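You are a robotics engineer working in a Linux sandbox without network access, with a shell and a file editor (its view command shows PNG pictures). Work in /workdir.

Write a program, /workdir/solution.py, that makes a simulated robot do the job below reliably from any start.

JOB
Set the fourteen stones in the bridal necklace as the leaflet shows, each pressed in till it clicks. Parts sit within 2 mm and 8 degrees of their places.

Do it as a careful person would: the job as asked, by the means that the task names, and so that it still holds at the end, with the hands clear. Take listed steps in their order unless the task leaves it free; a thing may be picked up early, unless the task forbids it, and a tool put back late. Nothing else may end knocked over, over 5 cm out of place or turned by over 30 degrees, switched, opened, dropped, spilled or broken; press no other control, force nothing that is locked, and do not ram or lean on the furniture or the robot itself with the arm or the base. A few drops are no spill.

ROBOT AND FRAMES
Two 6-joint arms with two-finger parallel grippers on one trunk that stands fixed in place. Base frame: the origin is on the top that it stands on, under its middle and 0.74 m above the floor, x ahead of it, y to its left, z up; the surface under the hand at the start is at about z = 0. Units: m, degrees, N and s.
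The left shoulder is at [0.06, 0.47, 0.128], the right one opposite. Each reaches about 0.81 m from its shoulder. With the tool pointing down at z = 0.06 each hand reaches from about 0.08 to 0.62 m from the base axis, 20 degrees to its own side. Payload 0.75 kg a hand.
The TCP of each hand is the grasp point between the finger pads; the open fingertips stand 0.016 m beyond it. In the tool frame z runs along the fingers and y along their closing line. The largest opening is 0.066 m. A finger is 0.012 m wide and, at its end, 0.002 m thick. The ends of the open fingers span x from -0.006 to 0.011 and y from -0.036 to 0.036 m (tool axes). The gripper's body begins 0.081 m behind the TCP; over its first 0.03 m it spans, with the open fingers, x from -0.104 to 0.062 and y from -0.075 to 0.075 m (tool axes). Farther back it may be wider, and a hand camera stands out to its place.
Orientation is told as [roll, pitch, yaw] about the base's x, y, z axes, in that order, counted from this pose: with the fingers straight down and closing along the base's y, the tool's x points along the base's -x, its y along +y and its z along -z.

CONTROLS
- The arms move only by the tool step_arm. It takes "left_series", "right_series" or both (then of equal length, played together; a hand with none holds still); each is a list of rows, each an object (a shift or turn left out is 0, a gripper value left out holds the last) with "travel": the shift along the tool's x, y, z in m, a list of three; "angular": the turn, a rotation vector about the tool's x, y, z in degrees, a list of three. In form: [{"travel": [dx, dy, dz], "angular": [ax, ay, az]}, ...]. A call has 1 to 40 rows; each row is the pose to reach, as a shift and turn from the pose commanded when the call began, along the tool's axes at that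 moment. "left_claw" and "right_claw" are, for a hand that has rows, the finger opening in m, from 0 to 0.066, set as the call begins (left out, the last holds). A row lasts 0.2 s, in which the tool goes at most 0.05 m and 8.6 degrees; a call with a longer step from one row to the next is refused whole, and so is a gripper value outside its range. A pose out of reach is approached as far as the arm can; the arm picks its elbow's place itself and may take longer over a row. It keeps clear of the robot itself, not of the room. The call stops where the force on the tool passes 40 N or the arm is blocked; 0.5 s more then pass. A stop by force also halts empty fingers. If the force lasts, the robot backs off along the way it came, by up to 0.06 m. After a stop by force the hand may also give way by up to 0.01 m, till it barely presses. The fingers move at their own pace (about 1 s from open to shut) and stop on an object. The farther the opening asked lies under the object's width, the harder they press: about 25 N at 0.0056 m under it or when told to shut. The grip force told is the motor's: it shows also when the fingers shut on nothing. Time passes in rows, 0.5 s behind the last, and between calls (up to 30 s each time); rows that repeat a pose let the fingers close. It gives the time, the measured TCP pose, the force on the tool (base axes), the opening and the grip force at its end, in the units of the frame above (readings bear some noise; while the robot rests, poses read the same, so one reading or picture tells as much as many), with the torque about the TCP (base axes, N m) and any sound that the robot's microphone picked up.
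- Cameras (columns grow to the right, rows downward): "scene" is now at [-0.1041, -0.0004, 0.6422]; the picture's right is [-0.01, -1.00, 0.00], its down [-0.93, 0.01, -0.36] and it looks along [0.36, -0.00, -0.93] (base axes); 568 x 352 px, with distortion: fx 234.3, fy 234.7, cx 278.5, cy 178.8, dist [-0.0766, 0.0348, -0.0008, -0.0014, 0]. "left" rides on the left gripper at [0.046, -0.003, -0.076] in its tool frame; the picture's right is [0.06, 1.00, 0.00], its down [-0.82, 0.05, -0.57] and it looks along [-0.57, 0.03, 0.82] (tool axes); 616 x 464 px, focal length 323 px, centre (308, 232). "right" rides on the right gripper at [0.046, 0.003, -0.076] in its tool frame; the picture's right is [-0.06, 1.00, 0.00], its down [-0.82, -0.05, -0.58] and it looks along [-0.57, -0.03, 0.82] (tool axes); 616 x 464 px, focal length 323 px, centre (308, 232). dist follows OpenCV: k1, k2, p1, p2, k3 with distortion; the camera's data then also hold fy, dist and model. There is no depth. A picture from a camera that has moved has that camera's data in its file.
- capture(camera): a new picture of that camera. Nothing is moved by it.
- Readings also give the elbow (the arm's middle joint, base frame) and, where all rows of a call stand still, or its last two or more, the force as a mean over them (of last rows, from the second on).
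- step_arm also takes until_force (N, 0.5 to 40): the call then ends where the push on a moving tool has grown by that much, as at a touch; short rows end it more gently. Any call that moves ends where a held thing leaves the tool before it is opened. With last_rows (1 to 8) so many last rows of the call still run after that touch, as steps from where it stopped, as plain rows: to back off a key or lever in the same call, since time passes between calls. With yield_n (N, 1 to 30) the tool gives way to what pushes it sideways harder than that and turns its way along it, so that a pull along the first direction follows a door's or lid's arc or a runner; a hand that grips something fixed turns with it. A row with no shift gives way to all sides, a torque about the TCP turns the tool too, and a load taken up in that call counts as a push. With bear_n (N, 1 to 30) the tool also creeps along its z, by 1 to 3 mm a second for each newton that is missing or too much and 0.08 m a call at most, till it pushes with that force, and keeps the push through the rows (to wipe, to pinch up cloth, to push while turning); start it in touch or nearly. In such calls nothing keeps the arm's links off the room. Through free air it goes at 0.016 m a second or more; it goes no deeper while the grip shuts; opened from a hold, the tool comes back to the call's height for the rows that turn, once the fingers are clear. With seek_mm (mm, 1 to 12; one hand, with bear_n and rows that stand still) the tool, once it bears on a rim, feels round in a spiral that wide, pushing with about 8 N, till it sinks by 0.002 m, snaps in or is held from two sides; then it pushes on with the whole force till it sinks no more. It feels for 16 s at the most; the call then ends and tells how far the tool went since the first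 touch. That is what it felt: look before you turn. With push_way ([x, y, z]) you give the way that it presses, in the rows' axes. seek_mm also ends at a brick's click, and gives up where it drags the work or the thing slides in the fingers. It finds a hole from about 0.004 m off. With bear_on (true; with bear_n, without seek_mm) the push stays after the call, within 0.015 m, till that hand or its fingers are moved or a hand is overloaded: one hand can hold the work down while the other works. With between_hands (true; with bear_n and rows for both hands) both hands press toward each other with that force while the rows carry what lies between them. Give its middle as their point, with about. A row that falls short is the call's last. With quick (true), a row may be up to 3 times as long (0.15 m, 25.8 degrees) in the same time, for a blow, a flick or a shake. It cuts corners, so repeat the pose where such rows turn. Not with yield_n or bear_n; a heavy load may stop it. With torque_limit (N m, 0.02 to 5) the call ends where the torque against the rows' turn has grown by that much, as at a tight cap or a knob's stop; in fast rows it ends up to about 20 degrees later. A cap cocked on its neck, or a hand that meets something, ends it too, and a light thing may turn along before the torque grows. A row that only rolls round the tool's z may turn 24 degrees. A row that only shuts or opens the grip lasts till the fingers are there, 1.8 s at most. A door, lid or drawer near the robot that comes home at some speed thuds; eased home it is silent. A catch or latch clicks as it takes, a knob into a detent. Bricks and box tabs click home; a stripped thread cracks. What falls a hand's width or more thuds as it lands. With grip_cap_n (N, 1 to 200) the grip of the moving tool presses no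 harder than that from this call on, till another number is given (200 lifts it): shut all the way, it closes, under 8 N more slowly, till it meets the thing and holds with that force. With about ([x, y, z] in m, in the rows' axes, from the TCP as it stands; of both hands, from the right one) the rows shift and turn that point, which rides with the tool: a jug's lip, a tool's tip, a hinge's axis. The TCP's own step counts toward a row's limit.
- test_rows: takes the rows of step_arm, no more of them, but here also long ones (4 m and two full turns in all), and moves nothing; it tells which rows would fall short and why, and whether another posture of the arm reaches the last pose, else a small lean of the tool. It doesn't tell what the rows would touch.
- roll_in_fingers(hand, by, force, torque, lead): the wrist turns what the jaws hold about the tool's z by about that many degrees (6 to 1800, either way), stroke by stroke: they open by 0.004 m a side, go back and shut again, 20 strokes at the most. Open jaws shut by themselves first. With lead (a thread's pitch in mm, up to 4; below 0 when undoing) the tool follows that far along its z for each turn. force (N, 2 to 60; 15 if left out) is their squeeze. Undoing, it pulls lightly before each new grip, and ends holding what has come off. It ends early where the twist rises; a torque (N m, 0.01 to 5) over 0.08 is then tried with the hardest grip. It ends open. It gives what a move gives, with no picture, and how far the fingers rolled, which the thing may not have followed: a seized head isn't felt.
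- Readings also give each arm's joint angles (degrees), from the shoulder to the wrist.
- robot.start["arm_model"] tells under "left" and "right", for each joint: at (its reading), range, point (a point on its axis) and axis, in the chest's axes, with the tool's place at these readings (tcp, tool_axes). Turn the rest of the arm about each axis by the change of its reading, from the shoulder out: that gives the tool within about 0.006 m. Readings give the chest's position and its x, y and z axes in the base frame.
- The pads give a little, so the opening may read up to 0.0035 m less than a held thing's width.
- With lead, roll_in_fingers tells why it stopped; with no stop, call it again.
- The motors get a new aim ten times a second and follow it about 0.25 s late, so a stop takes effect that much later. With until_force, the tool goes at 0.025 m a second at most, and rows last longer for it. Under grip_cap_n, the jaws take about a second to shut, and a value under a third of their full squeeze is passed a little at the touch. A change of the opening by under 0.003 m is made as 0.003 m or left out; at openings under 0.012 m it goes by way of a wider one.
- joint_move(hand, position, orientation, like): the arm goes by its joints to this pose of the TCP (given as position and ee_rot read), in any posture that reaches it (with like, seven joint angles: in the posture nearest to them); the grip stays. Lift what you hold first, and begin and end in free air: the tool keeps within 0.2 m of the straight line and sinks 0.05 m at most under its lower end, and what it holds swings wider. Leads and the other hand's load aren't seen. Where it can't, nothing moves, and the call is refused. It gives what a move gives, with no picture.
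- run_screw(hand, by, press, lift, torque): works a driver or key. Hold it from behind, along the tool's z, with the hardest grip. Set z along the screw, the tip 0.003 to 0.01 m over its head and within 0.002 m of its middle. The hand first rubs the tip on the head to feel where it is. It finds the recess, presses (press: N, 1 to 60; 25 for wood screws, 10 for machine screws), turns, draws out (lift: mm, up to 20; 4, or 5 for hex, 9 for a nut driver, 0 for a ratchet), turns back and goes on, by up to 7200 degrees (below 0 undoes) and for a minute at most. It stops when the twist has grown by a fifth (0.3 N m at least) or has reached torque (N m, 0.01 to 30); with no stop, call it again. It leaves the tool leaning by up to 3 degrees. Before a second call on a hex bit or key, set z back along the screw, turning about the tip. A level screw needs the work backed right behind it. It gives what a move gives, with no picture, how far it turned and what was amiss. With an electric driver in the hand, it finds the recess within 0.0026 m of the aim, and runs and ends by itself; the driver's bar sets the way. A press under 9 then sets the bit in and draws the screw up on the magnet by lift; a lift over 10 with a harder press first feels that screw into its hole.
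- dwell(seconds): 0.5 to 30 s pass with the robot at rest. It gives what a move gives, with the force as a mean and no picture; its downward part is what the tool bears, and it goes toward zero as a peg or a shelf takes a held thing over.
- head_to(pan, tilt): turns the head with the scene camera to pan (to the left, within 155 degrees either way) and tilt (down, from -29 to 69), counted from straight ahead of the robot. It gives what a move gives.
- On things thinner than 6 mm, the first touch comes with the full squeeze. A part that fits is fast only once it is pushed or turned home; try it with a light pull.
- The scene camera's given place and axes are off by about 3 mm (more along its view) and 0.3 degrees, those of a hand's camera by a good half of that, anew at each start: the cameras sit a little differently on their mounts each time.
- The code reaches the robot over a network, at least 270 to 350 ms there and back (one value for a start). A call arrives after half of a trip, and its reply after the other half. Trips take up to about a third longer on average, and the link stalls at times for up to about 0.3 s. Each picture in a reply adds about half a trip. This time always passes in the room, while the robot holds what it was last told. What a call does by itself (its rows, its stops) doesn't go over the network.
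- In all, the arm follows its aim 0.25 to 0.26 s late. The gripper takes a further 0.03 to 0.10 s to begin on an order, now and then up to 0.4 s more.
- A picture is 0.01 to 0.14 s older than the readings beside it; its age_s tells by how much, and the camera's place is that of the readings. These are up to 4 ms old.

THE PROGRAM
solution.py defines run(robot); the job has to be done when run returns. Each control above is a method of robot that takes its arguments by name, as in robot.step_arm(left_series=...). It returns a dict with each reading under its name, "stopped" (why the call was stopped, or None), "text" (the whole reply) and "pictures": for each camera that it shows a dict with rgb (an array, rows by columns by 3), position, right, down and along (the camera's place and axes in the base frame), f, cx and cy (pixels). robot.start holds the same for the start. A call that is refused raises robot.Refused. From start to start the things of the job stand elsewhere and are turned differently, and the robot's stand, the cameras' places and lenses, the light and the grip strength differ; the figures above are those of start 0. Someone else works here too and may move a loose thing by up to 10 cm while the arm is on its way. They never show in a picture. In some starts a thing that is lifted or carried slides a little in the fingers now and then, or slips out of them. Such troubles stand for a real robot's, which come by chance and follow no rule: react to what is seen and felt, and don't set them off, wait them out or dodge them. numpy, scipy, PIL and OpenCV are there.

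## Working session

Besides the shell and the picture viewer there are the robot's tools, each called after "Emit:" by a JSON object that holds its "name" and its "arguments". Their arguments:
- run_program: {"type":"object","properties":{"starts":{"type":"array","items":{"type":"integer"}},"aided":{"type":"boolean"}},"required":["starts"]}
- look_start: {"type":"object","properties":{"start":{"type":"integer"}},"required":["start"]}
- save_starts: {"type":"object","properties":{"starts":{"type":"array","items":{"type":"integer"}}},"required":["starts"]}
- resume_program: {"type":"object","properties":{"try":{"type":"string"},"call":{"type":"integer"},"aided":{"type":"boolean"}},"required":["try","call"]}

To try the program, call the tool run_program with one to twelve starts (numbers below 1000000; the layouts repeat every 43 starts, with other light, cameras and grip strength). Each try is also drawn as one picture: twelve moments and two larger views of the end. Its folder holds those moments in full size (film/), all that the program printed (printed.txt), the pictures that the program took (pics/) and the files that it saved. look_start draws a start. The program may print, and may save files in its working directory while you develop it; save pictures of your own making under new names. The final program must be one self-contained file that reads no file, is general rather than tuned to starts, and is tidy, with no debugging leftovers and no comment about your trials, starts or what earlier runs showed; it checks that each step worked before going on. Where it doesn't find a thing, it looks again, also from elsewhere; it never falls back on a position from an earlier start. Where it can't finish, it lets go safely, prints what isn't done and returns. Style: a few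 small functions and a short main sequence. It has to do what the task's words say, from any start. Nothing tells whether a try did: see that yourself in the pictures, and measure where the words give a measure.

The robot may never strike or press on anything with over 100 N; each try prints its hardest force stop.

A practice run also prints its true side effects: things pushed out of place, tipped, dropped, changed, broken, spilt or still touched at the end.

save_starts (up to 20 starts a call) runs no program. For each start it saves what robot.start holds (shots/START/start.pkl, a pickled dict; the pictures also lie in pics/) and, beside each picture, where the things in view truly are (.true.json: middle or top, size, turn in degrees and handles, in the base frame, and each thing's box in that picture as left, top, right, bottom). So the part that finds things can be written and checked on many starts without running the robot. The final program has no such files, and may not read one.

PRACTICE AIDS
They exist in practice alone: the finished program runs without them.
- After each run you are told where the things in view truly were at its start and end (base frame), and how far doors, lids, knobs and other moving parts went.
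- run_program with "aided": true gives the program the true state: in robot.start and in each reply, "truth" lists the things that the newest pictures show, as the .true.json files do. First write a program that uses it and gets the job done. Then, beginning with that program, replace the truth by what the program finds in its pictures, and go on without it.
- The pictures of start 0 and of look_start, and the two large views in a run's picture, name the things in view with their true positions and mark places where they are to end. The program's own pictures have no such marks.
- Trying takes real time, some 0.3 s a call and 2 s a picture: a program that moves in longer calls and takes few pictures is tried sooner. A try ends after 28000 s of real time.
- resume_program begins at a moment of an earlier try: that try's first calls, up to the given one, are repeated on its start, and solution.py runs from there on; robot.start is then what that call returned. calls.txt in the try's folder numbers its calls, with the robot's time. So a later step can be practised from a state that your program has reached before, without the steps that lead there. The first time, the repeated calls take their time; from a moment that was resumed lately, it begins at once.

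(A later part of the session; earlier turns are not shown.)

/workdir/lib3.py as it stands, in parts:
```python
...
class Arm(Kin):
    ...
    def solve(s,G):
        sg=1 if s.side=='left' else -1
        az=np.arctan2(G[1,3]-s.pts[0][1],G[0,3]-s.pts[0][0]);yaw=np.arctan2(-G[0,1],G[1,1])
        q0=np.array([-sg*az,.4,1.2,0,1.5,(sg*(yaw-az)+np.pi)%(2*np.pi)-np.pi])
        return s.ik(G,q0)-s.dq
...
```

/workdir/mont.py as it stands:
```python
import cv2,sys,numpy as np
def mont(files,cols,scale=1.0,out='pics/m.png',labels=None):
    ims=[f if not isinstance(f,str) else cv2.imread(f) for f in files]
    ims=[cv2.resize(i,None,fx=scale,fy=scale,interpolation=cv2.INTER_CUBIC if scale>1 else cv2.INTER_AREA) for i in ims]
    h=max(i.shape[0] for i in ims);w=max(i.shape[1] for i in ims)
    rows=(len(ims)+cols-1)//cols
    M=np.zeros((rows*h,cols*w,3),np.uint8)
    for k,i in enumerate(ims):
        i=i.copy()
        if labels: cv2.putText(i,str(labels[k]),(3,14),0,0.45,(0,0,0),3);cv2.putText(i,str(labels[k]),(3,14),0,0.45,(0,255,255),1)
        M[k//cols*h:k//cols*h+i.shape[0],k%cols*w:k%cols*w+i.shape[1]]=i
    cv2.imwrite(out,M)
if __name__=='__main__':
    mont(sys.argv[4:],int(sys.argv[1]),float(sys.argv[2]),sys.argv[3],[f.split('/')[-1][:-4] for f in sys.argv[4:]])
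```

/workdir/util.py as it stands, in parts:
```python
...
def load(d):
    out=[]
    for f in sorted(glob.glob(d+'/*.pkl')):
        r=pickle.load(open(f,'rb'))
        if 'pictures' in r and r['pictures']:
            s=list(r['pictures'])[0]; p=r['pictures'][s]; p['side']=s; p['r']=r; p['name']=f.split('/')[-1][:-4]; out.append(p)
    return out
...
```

View /workdir/pics/m.png

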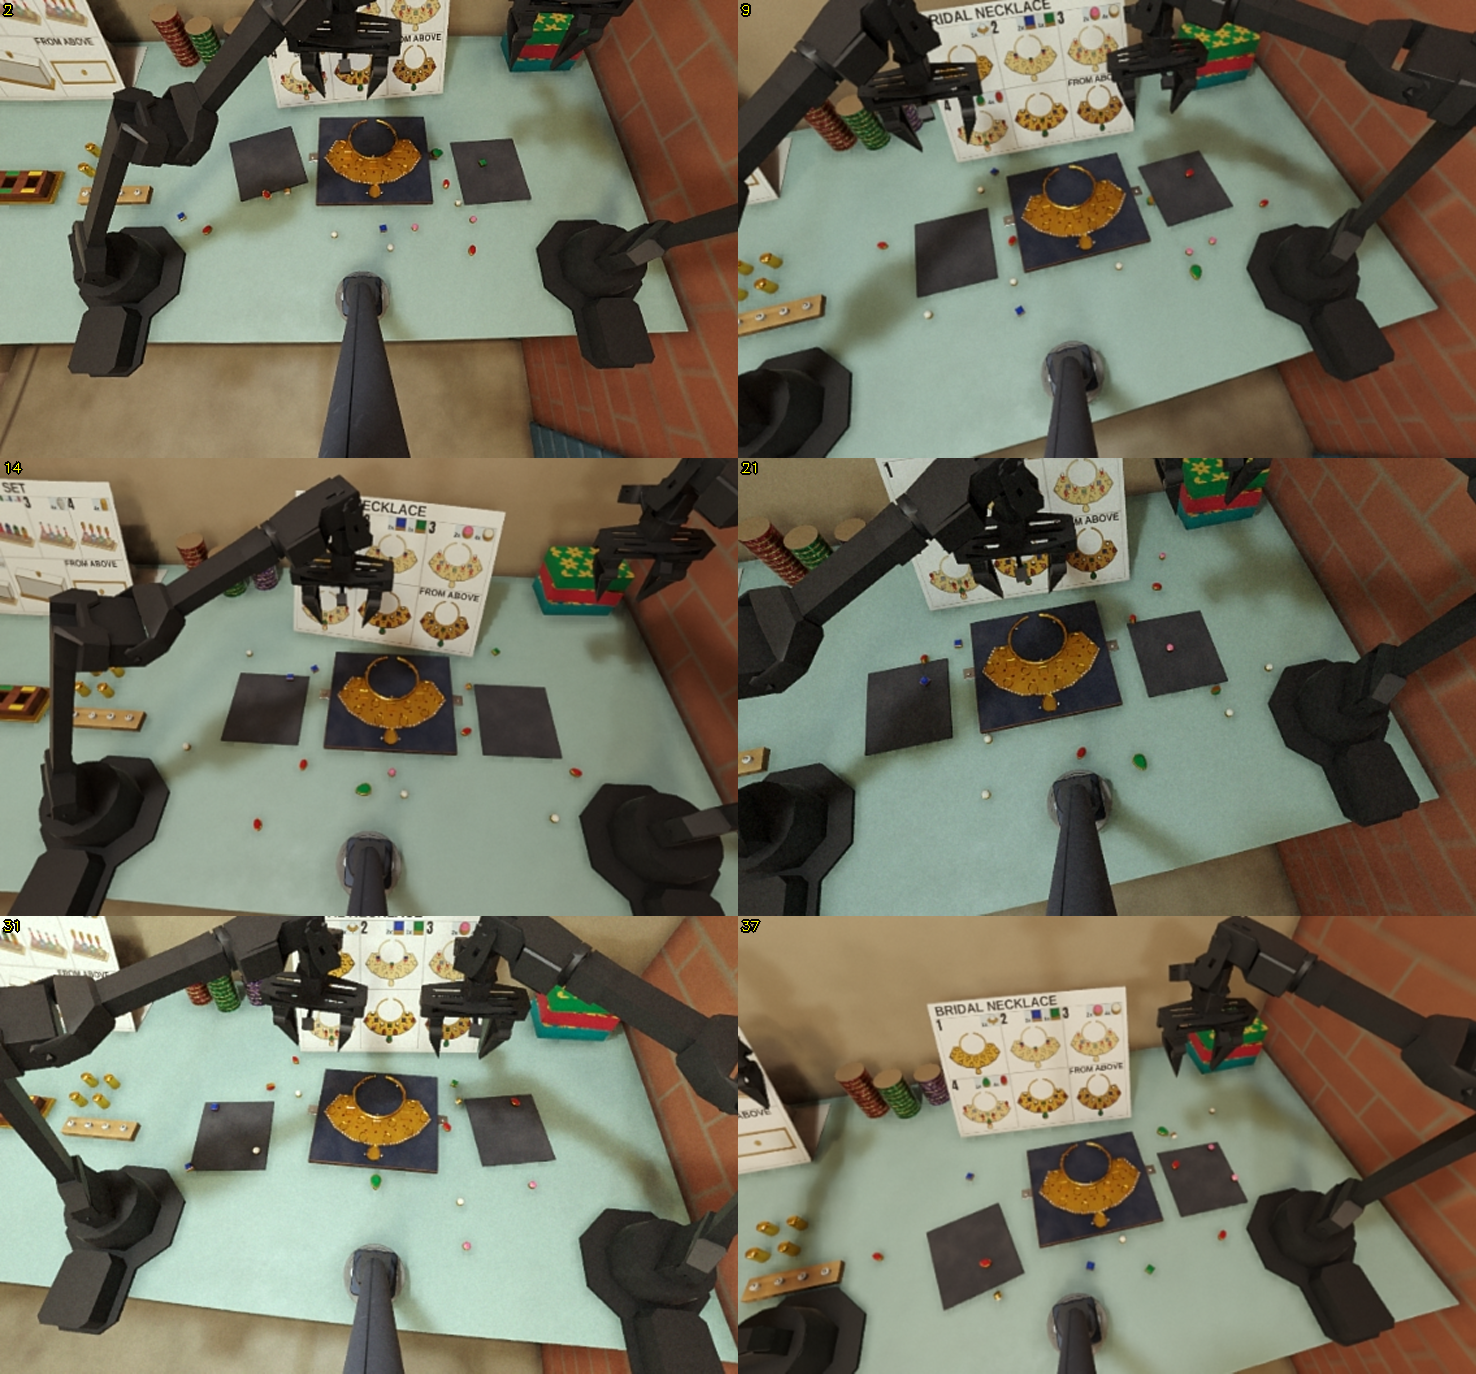

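```bash
mkdir -p /workdir/src && cd /workdir/src && cat > a_geo.py <<'E'
"""Sets the fourteen stones in the bridal necklace.

Lengths are in millimetres. Poses are 4 x 4 matrices in the robot's base frame.
"""
import itertools

import cv2
import numpy as np
from numpy.linalg import inv, norm
from scipy.optimize import least_squares
from scipy.spatial.transform import Rotation


# ---------------------------------------------------------------- geometry

DOWN = np.diag([-1., 1., -1.])


def pose(p=(0, 0, 0), R=np.eye(3)):
    T = np.eye(4)
    T[:3, :3], T[:3, 3] = R, p
    return T


def rot(degrees):
    return Rotation.from_rotvec(degrees, degrees=True).as_matrix()


def turn_of(R):
    return Rotation.from_matrix(R[:3, :3]).as_rotvec(degrees=True)


def apply(T, X):
    return np.asarray(X) @ T[:3, :3].T + T[:3, 3]


def unit(v):
    return v / (norm(v, axis=-1, keepdims=True) + 1e-9)


def polar(r, degrees):
    """Points round the necklace's ring; 0 degrees is towards the pendant."""
    a = np.radians(degrees)
    return np.stack([-r * np.cos(a), r * np.sin(a)], -1)


def tool_pose(p, yaw=0, lean=0):
    """Fingers down, turned by yaw and leaning about their closing line."""
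    return pose(p, rot([0, 0, yaw]) @ rot([0, lean, 0]) @ DOWN)


def raised(T, dz):
    return pose([0, 0, dz]) @ T


def box(xs, ys, zs):
    return np.array(list(itertools.product(xs, ys, zs)), float)


def camera_pose(picture):
    axes = np.array([picture['right'], picture['down'], picture['along']]).T
    return pose(np.array(picture['position']) * 1000, Rotation.from_matrix(axes).as_matrix())


class View:
    """A picture without distortion, and the pose of the camera that took it."""

    def __init__(self, picture, T=None):
        self.f, self.centre = picture['f'], np.array([picture['cx'], picture['cy']], float)
        self.T = camera_pose(picture) if T is None else T
        self.rgb = np.float32(picture['rgb'])
        self.seen = np.ones(self.rgb.shape[:2], np.uint8)
        if 'dist' in picture:
            K = np.array([[self.f, 0, picture['cx']], [0, self.f, picture['cy']], [0, 0, 1]])
            self.rgb = cv2.undistort(self.rgb, K, np.array(picture['dist'], float))

    def project(self, X, T=None):
        T = self.T if T is None else T
        c = (np.asarray(X) - T[:3, 3]) @ T[:3, :3]
        return c[..., :2] / np.maximum(c[..., 2:], 1) * self.f + self.centre

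    def on_level(self, uv, z):
        """Where the rays through these pixels meet the height z."""
        d = (np.asarray(uv) - self.centre) / self.f
        d = np.concatenate([d, np.ones(d.shape[:-1] + (1,))], -1) @ self.T[:3, :3].T
        return self.T[:3, 3] + d * (z - self.T[2, 3]) / np.minimum(d[..., 2:], -1e-3)


def sample(image, uv, outside=0.):
    uv = np.float32(uv)
    return cv2.remap(image, uv[..., 0], uv[..., 1], cv2.INTER_LINEAR, borderValue=(outside,) * 4)
E
cat > b_arm.py <<'E'


# ---------------------------------------------------------------- arms

JOINTS = [0, 1, 3, 4, 5, 6]
STIFFNESS = np.array([43, 265, 227, 10.35, 37.1, 10.4]) * 17.45  # N mm a degree
SWING = np.array([1.2, -1.5, 0, 1.5, 0, 1.5])  # takes up each joint's friction from one side
TIP = np.array([2.5, 0, 17])  # between the fingertips, tool frame
GRIPPER = np.r_[box([-26, 0, 31], [-42, -20, 0, 20, 42], [-44]),
                box([-25, 25], [-77, -50, -25, 0, 25, 50, 77], [-78, -102]),
                box([60], [-15, 0, 15], [-75, -100]),
                box([-113, -90, -65], [-30, 0, 30], [-104, -145]),
                box([-33, 33], [-33, 33], [-130, -170, -215])]
FINGER = np.array([[9, -1, 16], [-4, -1, 16], [-22, -1, -70], [10, 70, -70], [20, 50, -30], [14, 14, -15]])


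class Arm:
    """One arm, moved by joint angles in degrees. `offset` is what its readings are off by."""

    def __init__(self, robot, side, room):
        model, chest = robot.start['arm_model'][side], np.array(robot.start['chest position'])
        self.robot, self.side, self.room = robot, side, room
        self.zero, self.limits = np.array(model['at'])[JOINTS], np.array(model['range'])[JOINTS]
        self.points, self.axes = (np.array(model['point'])[JOINTS] + chest) * 1000, unit(np.array(model['axis'])[JOINTS])
        self.home = pose((model['tcp'] + chest) * 1000, Rotation.from_matrix(np.array(model['tool_axes']).T).as_matrix())
        self.base, self.sign = self.points[0, :2], np.sign(self.points[0, 1])
        self.offset, self.lag, self.clicked = np.zeros(6), np.zeros(6), False
        self.read(robot.start)
        self.command = self.q.copy()
        self.mount = inv(self.tool()) @ camera_pose(robot.start['pictures'][side])

    def kinematics(self, q):
        """The tool's pose, and its shift (mm) and turn (degrees) for a degree of each joint."""
        T, points, axes = np.eye(4), [], []
        for p, a, R in zip(self.points, self.axes, rot(self.axes * (q - self.zero)[:, None])):
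            points.append(apply(T, p))
            axes.append(T[:3, :3] @ a)
            T = T @ pose(p - R @ p, R)
        T = T @ self.home
        return T, np.r_[np.radians(np.cross(axes, T[:3, 3] - points)).T, np.array(axes).T]

    def tool(self, q=None):
        return self.kinematics((self.q if q is None else q) + self.offset)[0]

    def joints_for(self, goal, start=None, damping=0):
        """Joint readings that put the tool at goal, or None."""
        if start is None:
            bearing = np.degrees(np.arctan2(*(goal[:2, 3] - self.base)[::-1]))
            yaw = np.degrees(np.arctan2(-goal[0, 1], goal[1, 1]))
            start = np.array([-self.sign * bearing, 20, 70, 0, 85, (self.sign * (yaw - bearing) + 180) % 360 - 180])
        q = start.copy()
        for _ in range(30):
            T, J = self.kinematics(q + self.offset)
            miss = np.r_[goal[:3, 3] - T[:3, 3], turn_of(goal @ inv(T))]
            step = np.linalg.solve(J.T @ J + (damping + 1e-3) * np.eye(6), J.T @ miss + damping * (start - q))
            q += step / max(1, abs(step).max() / 20)
            if abs(step).max() < 1e-3:
                inside = (q > self.limits[:, 0] + 4).all() and (q < self.limits[:, 1] - 4).all() and q[2] > 20
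                return q if damping or inside and abs(miss).max() < .1 else None

    def read(self, reply):
        get = lambda name: np.array(reply[f'{self.side}_{name}'])
        read = pose(get('position') * 1000, Rotation.from_euler('xyz', get('ee_rot'), degrees=True).as_matrix() @ DOWN)
        self.q = get('joint angles')[JOINTS]
        self.q = self.joints_for(read, self.q - self.offset, damping=3) + self.offset
        self.opening, self.force = get('opening') * 1000, get('ft_force')
        self.clicked |= 'snap' in str(reply.get('heard'))

    def play(self, path, opening=None, **options):
        """Runs through these joint angles; tells whether nothing stopped the arm."""
        rows = []
        for a, b in zip([self.command] + path, path):
            A, B = self.kinematics(a)[0], self.kinematics(b)[0]
            n = int(max(norm(A[:3, 3] - B[:3, 3]) / 35, norm(turn_of(A @ inv(B))) / 7.5, abs(a - b).max() / 8)) + 1
            rows += list(np.linspace(a, b, n + 1)[1:])
        if opening is not None:
            options[self.side + '_claw'] = opening / 1000
        while rows:
            back = inv(self.kinematics(self.command)[0])
            steps = [back @ self.kinematics(q)[0] for q in rows[:40]]
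            steps = list(itertools.takewhile(lambda D: norm(turn_of(D)) < 150, steps))
            options[self.side + '_series'] = [dict(travel=list(D[:3, 3] / 1000), angular=list(turn_of(D))) for D in steps]
            reply = self.robot.step_arm(**options)
            self.read(reply)
            self.command, rows = self.q.copy() if reply['stopped'] else rows[len(steps) - 1], rows[len(steps):]
            if reply['stopped']:
                return False
        return True

    def straight(self, a, b):
        """Joint angles from a to b that keep the TCP on a straight line."""
        A, B = self.tool(a), self.tool(b)
        shares = np.linspace(0, 1, int(max(norm(A[:3, 3] - B[:3, 3]) / 33, abs(a - b).max() / 7)) + 2)[1:]
        path = []
        for s in shares:
            q = a + (b - a) * s
            exact = self.joints_for(pose((A + (B - A) * s)[:3, 3], self.tool(q)[:3, :3]), q)
            path.append(q if exact is None else exact)
        return path

    def travel(self, goal, opening=None):
        """Goes to a pose in free air, by way of a safe spot if the straight line isn't clear."""
        end = self.joints_for(goal)
        if end is None:
            return False
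        start = self.command - self.lag
        hub = self.joints_for(tool_pose([250, 220 * self.sign, max(goal[2, 3], 90)]))
        routes = []
        for corners in ([], [np.r_[start[:5], end[5]]], [np.r_[end[:5], start[5]]], [np.r_[hub[:5], start[5]], np.r_[hub[:5], end[5]]]):
            path = sum((self.straight(a, b) for a, b in zip([start] + corners, corners + [end])), [])
            routes.append((min(self.room.clearance(self.tool(q)) for q in path), path))
            if routes[-1][0] > min(10, self.room.clearance(goal), self.room.clearance(self.tool(start))) - 3:
                break
        return self.play([q + self.lag for q in max(routes, key=lambda r: r[0])[1]], opening)

    def land(self, goal, rise=18, opening=None, learn=True):
        """Comes down on a pose, always in the same way, so that the joints' lag repeats."""
        low, high = self.joints_for(goal), self.joints_for(raised(goal, rise))
        if low is None or high is None:
            return False
        path = [high + SWING, high + SWING, high, high] + list(np.linspace(high, low, 5)[1:])
        if self.tool()[2, 3] < goal[2, 3] + rise - 5:
            path.insert(0, self.command + SWING * [0, 1, 0, 0, 0, 0] + high - low)
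        free = self.play([q + self.lag for q in path], opening)
        if free and learn:
            self.lag += (low - self.q) * [.9, .9, .9, .9, .5, .9]
        return free

    def look(self):
        view = View(self.robot.capture(camera=self.side)['pictures'][self.side], self.tool() @ self.mount)
        for side in (-1, 1):
            outline = view.project((FINGER + [0, self.opening / 2, 0]) * [1, side, 1], self.mount)
            cv2.fillConvexPoly(view.seen, cv2.convexHull(np.int32(outline)), 0)
        return view

    def park(self):
        self.travel(raised(self.tool(), max(0, 90 - self.tool()[2, 3])))
        self.travel(tool_pose([290, 410 * self.sign, 200]), 66)
E
cat > c_room.py <<'E'


# ---------------------------------------------------------------- the room

LEAFLET = np.array([[0, -210, 0], [0, 210, 0], [96, 210, 265], [96, -210, 265]])  # from the middle of its foot


class Room:
    """What the grippers must keep away from."""

    def __init__(self):
        self.leaflet = pose([400, 0, 0])
        self.bases = []

    def clearance(self, tool):
        X = apply(tool, GRIPPER)
        x, y, z = X.T
        a, b, _ = apply(inv(self.leaflet), X).T
        gaps = [z - 12, 570 - abs(y), 620 - x,
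                np.hypot(x + .4 * np.maximum(z - 70, 0), y) - 50,
                np.max([.36 * z - a - 12, abs(b) - 222, z - 280], 0)]
        gaps += [norm(X[:, :2] - base, axis=1) - np.interp(z, [125, 160, 190], [105, 85, 55]) for base in self.bases]
        return np.min(gaps)
E
cat > d_neck.py <<'E'


# ---------------------------------------------------------------- the necklace

PLATE = polar(np.array([58, 85.6, 122, 122, 122, 122, 122, 122, 122, 85.6, 58]),
              [-87.8, -87.8, -66, -44, -22, 0, 22, 44, 66, 87.8, 87.8])
PAD = np.array([[-165, -126.5], [-165, 126.5], [68.3, 126.5], [68.3, -126.5], [-165, -126.5]])
PINS = [(-48.7, 0), (30.7, 37.1), (30.7, -37.1), (-142.9, 16.3), (-142.9, -16.3)]
GOLD_ON_NAVY, DOT_ON_GOLD, PAD_ON_TABLE = range(3)


def necklace_edges(eye):
    """Edge points as seen from eye (necklace frame): x, y, z, the way to the darker side, kind."""
    edges = []

    def add(xy, z, way, kind):
        edges.append(np.c_[xy, z + 0 * xy[:, 0], way, kind + 0 * xy[:, 0]])

    for corners, z, side, kind in ((PLATE, 15.2, 1, GOLD_ON_NAVY), (PAD, 12, -1, PAD_ON_TABLE)):
        a, b = corners[:-1, None], corners[1:, None]
        xy = (a + (b - a) * np.linspace(.1, .9, 16)[:, None]).reshape(-1, 2)
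        out = np.repeat(unit(b - a)[:, 0, ::-1] * [-1, 1], 16, 0)
        far = ((eye[:2] - xy) * out).sum(1) < 0
        add(xy[far], z, side * out[far], kind)
    for side, angles in ((-1, np.linspace(-160, 160, 60)), (1, np.r_[95:160:12j, -95:-160:12j])):
        out = np.c_[polar(1, angles), 0 * angles]
        ring = out * 54.45 + [0, 0, 16.8]
        rim = unit(np.cross(np.cross(out, [0, 0, 1]), ring - eye))
        ring += 2.3 * side * rim * np.sign((rim * out).sum(1))[:, None]
        add(ring[:, :2], ring[:, 2], side * out[:, :2], GOLD_ON_NAVY)
    out = polar(1, np.arange(0, 360, 45))
    for dot in polar(90, np.arange(-65, 66, 13)):
        add(dot + 2.6 * out, 15.05, -out, DOT_ON_GOLD)
    for pin in PINS:
        add(pin + 2.15 * out, 17.5, out, GOLD_ON_NAVY)
    return np.concatenate(edges)


def match_edges(view, image, T, reach):
    """Looks across each model edge for the real one: model points, pixels found, normals."""
    edges = necklace_edges(T[:3, 3])
    X, way, kind = edges[:, :3], np.c_[edges[:, 3:5], 0 * edges[:, 0]], np.int32(edges[:, 5:])
    uv = view.project(X, T)
    normal = unit((view.project(X + np.cross(way, [0, 0, .1]), T) - uv)[:, ::-1] * [1, -1])
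    normal *= np.sign(((view.project(X + way / 10, T) - uv) * normal).sum(1))[:, None]
    steps = np.arange(-reach - 4, reach + 4.1, .5)
    strip = sample(image, uv[:, None] + normal[:, None] * steps[:, None], np.nan)
    at = lambda k: np.moveaxis(strip[:, 8 + k:len(steps) - 8 + k], 2, 0)
    fall = np.nan_to_num(np.tensordot([.3, .59, .11], at(-1) - at(1), 1))
    gold = (at(-4)[0] > 80) & (at(-4)[0] >= at(-4)[2] - 8)
    navy = (at(7).max(0) < 140) & (at(7)[2] > .75 * at(7)[1]) & (at(7)[2] > .6 * at(7)[0])
    red = (at(4)[0] > at(4)[1] + 10) & (at(4)[2] > .5 * at(4)[1])
    table = at(-8)[1] > np.maximum(at(-8)[0] + 5, 90)
    fits = np.choose(kind, [gold & navy, gold & red, table & navy])[:, 1:-1]
    before, peak, after = fall[:, :-2], fall[:, 1:-1], fall[:, 2:]
    score = peak * (fits & (peak >= before) & (peak >= after) & (peak > 8)) * (1 - .3 * abs(steps[9:-9]) / reach)
    offset = steps[9:-9] + .25 * (before - after) / np.minimum(before - 2 * peak + after, -1e-6)
    found = uv + normal * np.take_along_axis(offset, score.argmax(1)[:, None], 1)
    return X[score.any(1)], found[score.any(1)], normal[score.any(1)]


def track_necklace(view, guess, reaches, spread):
    """The necklace's pose as this view shows it, and how many edge points agree."""
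    image = cv2.GaussianBlur(view.rgb, (0, 0), .6)
    image[view.seen == 0] = np.nan
    pivot, x, prior = pose([0, 0, 100]), np.zeros(6), np.repeat(spread, 3) ** -2.
    camera = lambda x: inv(guess) @ view.T @ pivot @ pose(x[:3], rot(x[3:])) @ inv(pivot)
    for reach in reaches:
        X, found, normal = match_edges(view, image, camera(x), reach)
        misses = lambda x: ((view.project(X, camera(x)) - found) * normal).sum(1)
        miss, step = misses(x), np.zeros(6)
        J = np.array([(misses(x + e) - miss) * 1e3 for e in np.eye(6) / 1e3]).T
        for _ in range(8):
            weighted = J.T / (max(.5, reach / 4) ** 2 + (miss + J @ step) ** 2) / 2
            step = -np.linalg.solve(weighted @ J + np.diag(prior), weighted @ miss + prior * x)
        x = x + step
    return view.T @ inv(camera(x)), (abs(misses(x)) < 1).sum()


def calibrate(arm, necklace):
    """Finds the arm's joint offsets and its camera's seat from several views of the necklace."""
    views, mount = [], arm.mount
    for x, z, yaw, lean in ((-70, 120, 0, 20), (-70, 70, 0, 0), (-70, 80, -70, 0), (-60, 80, -150, 0),
                            (-60, 80, 50, 0), (-70, 90, -70, -25), (-70, 170, 0, 10)):
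        goal = necklace @ tool_pose([x, 0, z], yaw * arm.sign, lean)
        goal[1, 3] = arm.sign * max(arm.sign * goal[1, 3], -10)
        if not arm.travel(goal, 66):
            continue
        view = arm.look()
        seen, count = track_necklace(view, necklace, [25, 20, 15] * (not views) + [10, 8, 6, 4, 3, 2], [10, 4.])
        log('cal', arm, view=view, seen=seen, count=count) #DEBUG
        if count < 60:
            continue
        views.append((arm.q, necklace @ inv(seen) @ view.T))

        def misses(x):
            ahead = pose([0, 0, 120])
            E = [inv(T @ ahead) @ arm.kinematics(q + x[:6])[0] @ pose(x[6:]) @ mount @ ahead for q, T in views]
            return np.r_[np.ravel([(e[:3, 3] / .4, turn_of(e) / .15) for e in E]), x[:6] / 2, x[6:] / 1.3]

        x = least_squares(misses, np.zeros(9), loss='soft_l1').x
        arm.offset, arm.mount = x[:6], pose(x[6:]) @ mount
    print('cal', arm.side, len(views), x.round(2), abs(misses(x)).max().round(1)) #DEBUG
    return len(views) >= 3
E
cat > dbg.py <<'E'


import pickle, time #DEBUG
np.set_printoptions(precision=2, suppress=True, linewidth=200) #DEBUG
LOG = [] #DEBUG
class Spy: #DEBUG
    def __init__(s, robot): s.robot, s.start, s.Refused, s.last, s.cap, s.n = robot, robot.start, robot.Refused, robot.start, None, 0 #DEBUG
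    def __getattr__(s, name): #DEBUG
        def call(**kw): #DEBUG
            r = getattr(s.robot, name)(**kw); s.n += 1 #DEBUG
            if name == 'capture': s.cap = r #DEBUG
            elif name != 'test_rows': s.last = r #DEBUG
            if r.get('stopped') or r.get('heard'): print('   call', s.n, r.get('stopped'), r.get('heard')) #DEBUG
            return r #DEBUG
        return call #DEBUG
def log(tag, arm, view=None, **kw): #DEBUG
    d = dict(tag=tag, side=arm.side, q=arm.q.copy(), command=arm.command.copy(), lag=arm.lag.copy(), offset=arm.offset.copy(), mount=arm.mount.copy(), tool=arm.tool(), opening=arm.opening, force=arm.force, n=arm.robot.n, text=arm.robot.last['text'], **kw) #DEBUG
    if view is not None: #DEBUG
        p = dict(next(iter(arm.robot.cap['pictures'].values()))); p['rgb'] = cv2.imencode('.png', np.asarray(p['rgb']))[1] #DEBUG
        d.update(pic=p, T=view.T.copy(), truth=arm.robot.cap.get('truth')) #DEBUG
    LOG.append(d) #DEBUG
def dump(robot): pickle.dump((LOG, {k: v for k, v in robot.start.items()}), open('log.pk', 'wb')) #DEBUG
E
cat > x_collect.py <<'E'

SURVEY=[(150,200,230,0,0),(330,200,230,0,0),(300,400,230,0,0),(260,130,230,180,0),(280,330,230,150,0)]
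def run(robot):
    robot=Spy(robot)
    try: main(robot)
    finally: dump(robot)
def main(robot):
    room=Room(); arms=[Arm(robot,s,room) for s in('left','right')]; room.bases=[a.base for a in arms]
    th={t['name']:t for t in robot.start['truth']}
    lf=th['leaflet'];room.leaflet=pose(np.array(lf['centre'])*[1000,1000,0],rot([0,0,lf['yaw']+90]))@pose([-96,0,0])
    for a in arms: a.park()
    robot.head_to(pan=0,tilt=58)
    c=robot.capture(camera='scene'); log('scene',arms[0],View(c['pictures']['scene']))
    things={(t['name'],tuple(t['centre'])):t for t in c['truth']+robot.start['truth']}
    th={t['name']:t for t in c['truth']}
    N=pose(np.array(th['bridal necklace']['centre'])*[1000,1000,0]+[49.6,0,0])
    rng=np.random.default_rng(int(N[0,3]+lf['centre'][0]*1000))
    for a in arms:
        calibrate(a,N)
        for x,y,z,yaw,lean in SURVEY:
            ok=a.travel(tool_pose([x,y*a.sign,z],yaw*a.sign,lean),66)
            if not ok: print('survey fail',x,y)
            log('survey',a,a.look())
        for t in things.values():
            p=np.array(t['centre'])*1000
            if 'stone' not in t['name'] or p[1]*a.sign<0: continue
            best=None
            for lean in (0,20,-20,30,-30):
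                for yaw in rng.permutation(np.arange(0,360,15)):
                    G=tool_pose(p+[0,0,10],yaw,lean)@pose(-TIP)
                    if min(room.clearance(raised(G,d)) for d in(0,30,70))>8 and a.joints_for(G) is not None and a.joints_for(raised(G,70)) is not None: best=G;break
                if best is not None: break
            if best is None: print('no way',p);continue
            a.travel(raised(best,60),40); log('over',a,a.look(),goal=raised(best,60),stone=t)
            a.land(best);e1=a.tool()[:3,3]-best[:3,3];log('land',a,goal=best)
            a.land(best);e2=a.tool()[:3,3]-best[:3,3];log('pre',a,a.look(),goal=best,stone=t)
            print(t['name'][:10],p,lean,yaw,e1,e2,a.lag)
            a.travel(raised(best,60))
        a.park()
E
cat a_geo.py b_arm.py c_room.py d_neck.py dbg.py x_collect.py > ../solution.py
cd .. && python3 - <<'E'
import pickle,time,numpy as np
exec(open('solution.py').read())
class R: pass
r=R();r.start=pickle.load(open('shots/0/start.pkl','rb'))
room=Room();A=Arm(r,'left',room);B=Arm(r,'right',room);room.bases=[A.base,B.base]
for a in (A,B):
    print(a.q,a.tool()[:3,3],a.mount[:3,3])
    t=time.time()
    for x,y,z,yaw,lean in SURVEY:
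        G=tool_pose([x,y*a.sign,z],yaw*a.sign,lean);print(a.joints_for(G),room.clearance(G))
    print(time.time()-t)
E
```

```text
[ 63.8   38.23  35.1    0.1  108.18  63.22] [287.     8.12 213.31] [ 45.6   -2.15 -75.2 ]
[ 71.56 -14.1  104.83   0.04  89.29  71.51] 148.61976819552663
[45.    4.32 84.35  0.03 91.37 44.95] 65.24
[ 16.26 -20.63 110.65   0.01  90.03  16.22] 93.0
[  59.56    6.77   81.18   -0.04   92.03 -120.49] 177.8
None 92.87088658002708
0.004752397537231445
[ 20.29 -11.19  81.95   0.01 110.22  20.31] [ 322.82 -372.89  333.12] [ 45.99   3.19 -75.  ]
[ 71.57 -14.11 104.85   0.05  89.27  71.52] 148.61976819552663
[45.    4.3  84.38  0.04 91.35 44.95] 65.24
[ 16.26 -20.64 110.66   0.02  90.01  16.21] 93.0
[  59.56    6.77   81.17   -0.03   92.02 -120.49] 177.8
None 92.87088658002708
0.004450321197509766
```

```bash
cd /workdir/src && sed -i 's/(280,330,230,150,0)/(280,330,230,180,0)/' x_collect.py && cat a_geo.py b_arm.py c_room.py d_neck.py dbg.py x_collect.py > ../solution.py
```

```text
(no output)
```

Emit:
{"name": "run_program", "arguments": {"starts": [31,14], "aided": true}}

```text
start 31: the program crashed; ended at 0 s after 0 calls; force stops 0; side effects: none; picture: runs/015_start31/film.png
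truly, at the start (base frame, m): green square stone middle [0.432, -0.145, 0.006], turned -109.0 degrees; blue square stone middle [0.17, 0.38, 0.012], turned -145.0 degrees; blue square stone middle [0.313, 0.369, 0.012], turned 88.0 degrees; white pearl stone middle [0.152, -0.15, 0.006], turned -43.0 degrees; white pearl stone middle [0.382, -0.153, 0.007], turned -37.0 degrees; white pearl stone middle [0.218, 0.253, 0.012], turned -166.0 degrees; white pearl stone middle [0.37, 0.197, 0.006], turned 136.0 degrees; pink round stone middle [0.199, -0.292, 0.006], turned 101.0 degrees; pink round stone middle [0.07, -0.16, 0.006], turned 103.0 degrees; red oval stone middle [0.314, -0.126, 0.008], turned -48.0 degrees; red oval stone middle [0.381, 0.262, 0.007], turned -70.0 degrees; red oval stone middle [0.388, -0.275, 0.012], turned -45.0 degrees; red oval stone middle [0.466, 0.222, 0.006], turned -48.0 degrees; green pear stone middle [0.178, 0.011, 0.006], turned 94.0 degrees; bridal necklace middle [0.323, 0.02, 0.015], turned -90.0 degrees; bead mat middle [0.326, -0.257, 0.003], turned -79.0 degrees
truly, at the end (base frame, m): green square stone middle [0.432, -0.145, 0.006], turned -109.0 degrees; blue square stone middle [0.17, 0.38, 0.012], turned -145.0 degrees; blue square stone middle [0.313, 0.369, 0.012], turned 88.0 degrees; white pearl stone middle [0.152, -0.15, 0.006], turned -43.0 degrees; white pearl stone middle [0.382, -0.153, 0.007], turned -37.0 degrees; white pearl stone middle [0.218, 0.253, 0.012], turned -166.0 degrees; white pearl stone middle [0.37, 0.197, 0.006], turned 136.0 degrees; pink round stone middle [0.199, -0.292, 0.006], turned 101.0 degrees; pink round stone middle [0.07, -0.16, 0.006], turned 103.0 degrees; red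 oval stone middle [0.314, -0.126, 0.008], turned -48.0 degrees; red oval stone middle [0.381, 0.262, 0.007], turned -70.0 degrees; red oval stone middle [0.388, -0.275, 0.012], turned -45.0 degrees; red oval stone middle [0.466, 0.222, 0.006], turned -48.0 degrees; green pear stone middle [0.178, 0.011, 0.006], turned 94.0 degrees; bridal necklace middle [0.323, 0.02, 0.015], turned -90.0 degrees; bead mat middle [0.326, -0.257, 0.003], turned -79.0 degrees
Traceback (most recent call last):
  File "solution.py", line 383, in run
    try: main(robot)
         ~~~~^^^^^^^
  File "solution.py", line 388, in main
    lf=th['leaflet'];room.leaflet=pose(np.array(lf['centre'])*[1000,1000,0],rot([0,0,lf['yaw']+90]))@pose([-96,0,0])
       ~~^^^^^^^^^^^
KeyError: 'leaflet'

start 14: the program crashed; ended at 9 s after 6 calls; force stops 0; side effects: none; picture: runs/015_start14/film.png
truly, at the start (base frame, m): green square stone middle [0.468, -0.268, 0.006], turned 124.0 degrees; blue square stone middle [0.394, 0.139, 0.006], turned -54.0 degrees; blue square stone middle [0.364, 0.187, 0.012], turned 2.0 degrees; white pearl stone middle [0.095, -0.321, 0.006], turned -38.0 degrees; white pearl stone middle [0.126, -0.058, 0.006], turned 120.0 degrees; white pearl stone middle [0.43, 0.294, 0.006], turned 82.0 degrees; white pearl stone middle [0.192, 0.365, 0.006], turned 40.0 degrees; pink round stone middle [0.166, -0.035, 0.006], turned 139.0 degrees; pink round stone middle [0.366, -0.193, 0.007], turned -149.0 degrees; red oval stone middle [0.183, -0.381, 0.006], turned 156.0 degrees; red oval stone middle [0.171, 0.131, 0.006], turned 75.0 degrees; red oval stone middle [0.258, -0.18, 0.006], turned 26.0 degrees; red oval stone middle [0.057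, 0.194, 0.006], turned -77.0 degrees; green pear stone middle [0.13, 0.016, 0.006], turned 13.0 degrees; bridal necklace middle [0.323, -0.03, 0.015], turned -90.0 degrees; leaflet middle [0.573, -0.016, 0.133], turned -98.0 degrees
truly, at the end (base frame, m): green square stone middle [0.468, -0.268, 0.006], turned 124.0 degrees; blue square stone middle [0.394, 0.139, 0.006], turned -54.0 degrees; blue square stone middle [0.364, 0.187, 0.012], turned 2.0 degrees; white pearl stone middle [0.095, -0.321, 0.006], turned -38.0 degrees; white pearl stone middle [0.126, -0.058, 0.006], turned 120.0 degrees; white pearl stone middle [0.43, 0.294, 0.006], turned 82.0 degrees; white pearl stone middle [0.192, 0.365, 0.006], turned 40.0 degrees; pink round stone middle [0.166, -0.035, 0.006], turned 139.0 degrees; pink round stone middle [0.366, -0.193, 0.007], turned -149.0 degrees; red oval stone middle [0.183, -0.381, 0.006], turned 156.0 degrees; red oval stone middle [0.171, 0.131, 0.006], turned 75.0 degrees; red oval stone middle [0.258, -0.18, 0.006], turned 26.0 degrees; red oval stone middle [0.057, 0.194, 0.006], turned -77.0 degrees; green pear stone middle [0.13, 0.016, 0.006], turned 13.0 degrees; roller ball middle [0.24, 0.495, 0.018], turned 0.0 degrees; roller ball middle [0.24, 0.535, 0.018], turned 0.0 degrees
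Traceback (most recent call last):
  File "solution.py", line 383, in run
    try: main(robot)
         ~~~~^^^^^^^
  File "solution.py", line 394, in main
    N=pose(np.array(th['bridal necklace']['centre'])*[1000,1000,0]+[49.6,0,0])
                    ~~^^^^^^^^^^^^^^^^^^^
KeyError: 'bridal necklace'
```

```bash
ls /workdir/runs
```

```text
002_start1
005_start0
006_start0
007_start0
008_start0
009_start0
010_start0
011_start3
012_start3
013_start3
014_start3
015_start14
015_start31
```

```bash
cd /workdir/src && cat >> a_geo.py <<'E'


def running_sums(image):
    """Sums along the rows, for hull_sums."""
    image = np.float32(image)
    image[[0, -1]] = image[:, [0, -1]] = 0
    return np.cumsum(image, 1) - image / 2


def hull_sums(running, uv):
    """Sums of an image over the convex hull of each set of pixels (Green's theorem)."""
    corners = np.take_along_axis(uv, (uv @ polar(1, np.arange(5, 360, 10)).T).argmax(1)[..., None], 1)
    sides = np.roll(corners, 1, 1) - corners
    spots = np.float32(corners[:, :, None] + sides[:, :, None] * np.arange(.5, 8)[:, None] / 8).reshape(len(uv), -1, 2)
    values = cv2.remap(running, spots[..., 0], spots[..., 1], cv2.INTER_LINEAR, borderMode=cv2.BORDER_REPLICATE)
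    return (values.reshape(len(uv), 36, 8, -1).mean(2) * sides[..., 1:]).sum(1)


def search(score, x, spread, rounds=14, size=100):
    """The numbers near x with the highest score, and that score (cross-entropy method)."""
    random, x, cov = np.random.default_rng(0), np.array(x, float), np.diag(np.square(spread))
    for _ in range(rounds):
        tries = random.multivariate_normal(x, cov, size)
        steps = tries[np.argsort(-score(tries))[:size // 7]] - x
        x, cov = x + steps.mean(0), .2 * cov + .8 * steps.T @ steps / len(steps)
    return x, score(x[None])[0]


def placed(points, shifts, turns):
    """Copies of the points for each shift and rotation matrix."""
    return points @ turns.transpose(0, 2, 1) + shifts[:, None]
E
cd .. && cat > t2.py <<'E'
import pickle,numpy as np,cv2
exec(open('src/a_geo.py').read());exec(open('src/c_room.py').read());exec(open('src/d_neck.py').read())
from mont import mont
allt=pickle.load(open('allt.pk','rb'))
ims=[]
for s in (2,9,14,21,31,37):
    st=pickle.load(open(f'shots/{s}/start.pkl','rb'));v=View(st['pictures']['scene'])
    G=box(np.arange(100,400,10),np.arange(-400,400,10),[0]).reshape(30,-1,3)
    c=sample(v.rgb,v.project(G)).reshape(-1,3);c=c[c[:,1]>np.percentile(c[:,1],50)];c=c[c[:,1]>c[:,0]];tab=np.median(c,0)
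    lf=[t for t in (allt[s].values() if isinstance(allt[s],dict) else allt[s]) if t['name']=='leaflet'][0]
    T=pose(np.array(lf['centre'])*[1000,1000,0],rot([0,0,lf['yaw']+90]))@pose([-96,0,0])
    b=v.rgb/tab
    X=apply(T,LEAFLET);w=sample(b,v.project(apply(T,box([3],np.arange(-200,200,10),[8])))[None])[0]
    print(s,tab,np.median(w,0),lf['size'])
    im=np.uint8(np.clip(b*150,0,255))[...,::-1].copy();cv2.polylines(im,[np.int32(v.project(X))],True,(0,0,255));ims.append(im)
mont(ims,2,1.2)
E
python3 t2.py
```

```text
Traceback (most recent call last):
  File "/workdir/t2.py", line 10, in <module>
    lf=[t for t in (allt[s].values() if isinstance(allt[s],dict) else allt[s]) if t['name']=='leaflet'][0]
       ~~~~~~~~~~~~~~~~~~~~~~~~~~~~~~~~~~~~~~~~~~~~~~~~~~~~~~~~~~~~~~~~~~~~~~~~~~~~~~~~~~~~~~~~~~~~~~~~^^^
IndexError: list index out of range
```

View /workdir/pics/m.png

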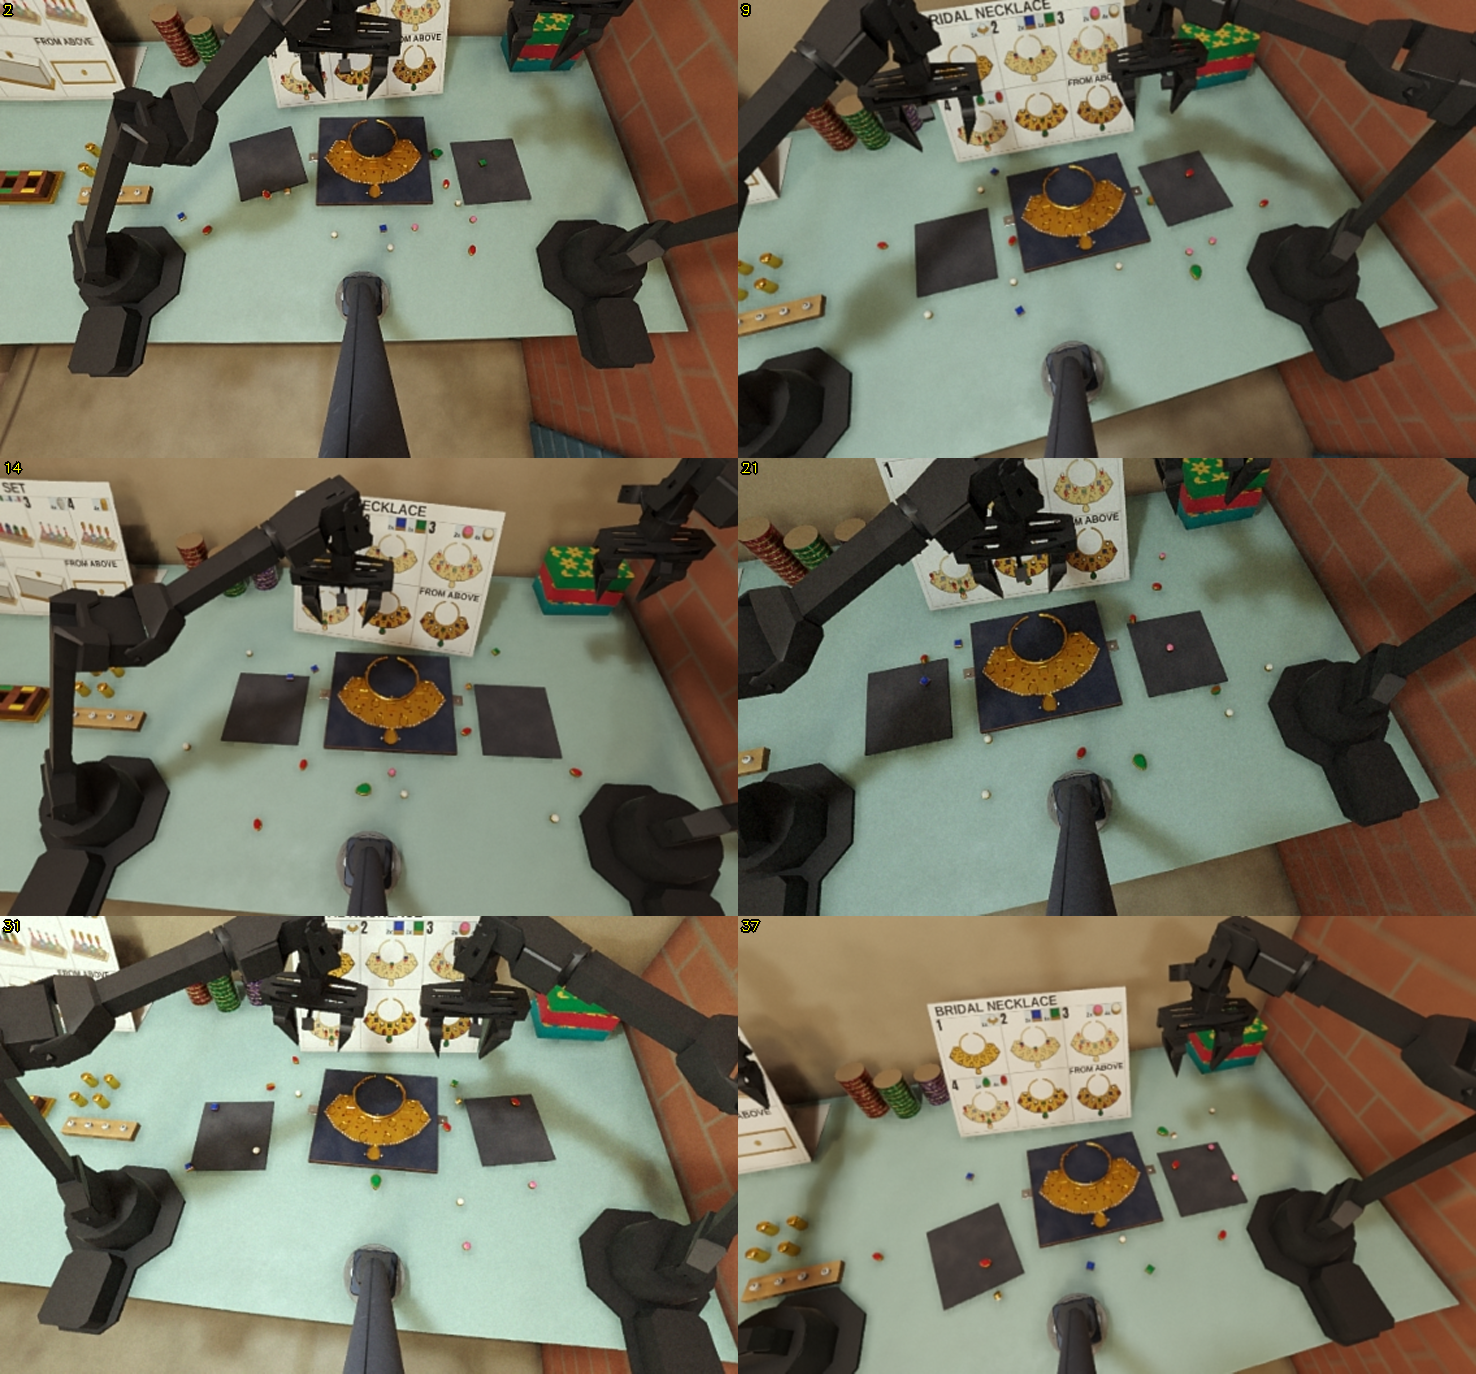

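```bash
cd /workdir && cat > t2.py <<'E'
import pickle,numpy as np,cv2
exec(open('src/a_geo.py').read());exec(open('src/c_room.py').read());exec(open('src/d_neck.py').read())
from mont import mont
allt=pickle.load(open('allt.pk','rb'))
ims=[]
for s in range(43):
    st=pickle.load(open(f'shots/{s}/start.pkl','rb'));v=View(st['pictures']['scene'])
    G=box(np.arange(100,400,10),np.arange(-400,400,10),[0]).reshape(30,-1,3)
    c=sample(v.rgb,v.project(G)).reshape(-1,3);c=c[c[:,1]>np.percentile(c[:,1],50)];c=c[c[:,1]>c[:,0]];tab=np.median(c,0)
    lf=[t for t in (allt[s].values() if isinstance(allt[s],dict) else allt[s]) if t['name']=='leaflet']
    if not lf: continue
    lf=lf[0]
    T=pose(np.array(lf['centre'])*[1000,1000,0],rot([0,0,lf['yaw']+90]))@pose([-96,0,0])
    b=v.rgb/tab
    X=apply(T,LEAFLET);w=sample(b,v.project(apply(T,box([6],np.arange(-200,200,10),[16])))[None])[0]
    print(s,tab.round(),np.median(w,0).round(2),lf['size'],end=' | ' if len(ims)%2==0 else '\n')
    im=np.uint8(np.clip(b*150,0,255))[...,::-1].copy();cv2.polylines(im,[np.int32(v.project(X))],True,(0,0,255));ims.append(im[:200,100:480])
mont(ims[:12],3,1.2)
E
python3 t2.py
```

```text
0 [155. 178. 156.] [1.09 0.94 0.95] [0.42, 0.193, 0.265] | 4 [142. 159. 147.] [1.24 1.08 1.09] [0.42, 0.193, 0.265]
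7 [136. 163. 153.] [1.26 1.07 1.06] [0.42, 0.193, 0.265] | 8 [148. 167. 149.] [1.15 0.99 0.97] [0.42, 0.193, 0.265]
10 [166. 175. 150.] [1.18 1.03 1.04] [0.42, 0.193, 0.265] | 14 [144. 159. 142.] [1.25 1.09 1.11] [0.42, 0.193, 0.265]
17 [162. 188. 180.] [1.17 1.02 1.02] [0.42, 0.193, 0.265] | 19 [157. 179. 164.] [1.15 0.99 0.98] [0.42, 0.193, 0.265]
21 [126. 149. 134.] [1.3  1.13 1.17] [0.42, 0.193, 0.265] | 24 [126. 139. 120.] [1.32 1.15 1.18] [0.42, 0.193, 0.265]
25 [162. 180. 159.] [1.19 1.04 1.03] [0.42, 0.193, 0.265] | 26 [146. 166. 151.] [1.21 1.04 1.03] [0.42, 0.193, 0.265]
30 [160. 184. 163.] [1.21 1.05 1.04] [0.42, 0.193, 0.265] | 35 [170. 183. 159.] [1.26 1.09 1.1 ] [0.42, 0.193, 0.265]
40 [168. 191. 183.] [1.17 1.02 1.01] [0.42, 0.193, 0.265] | 
```

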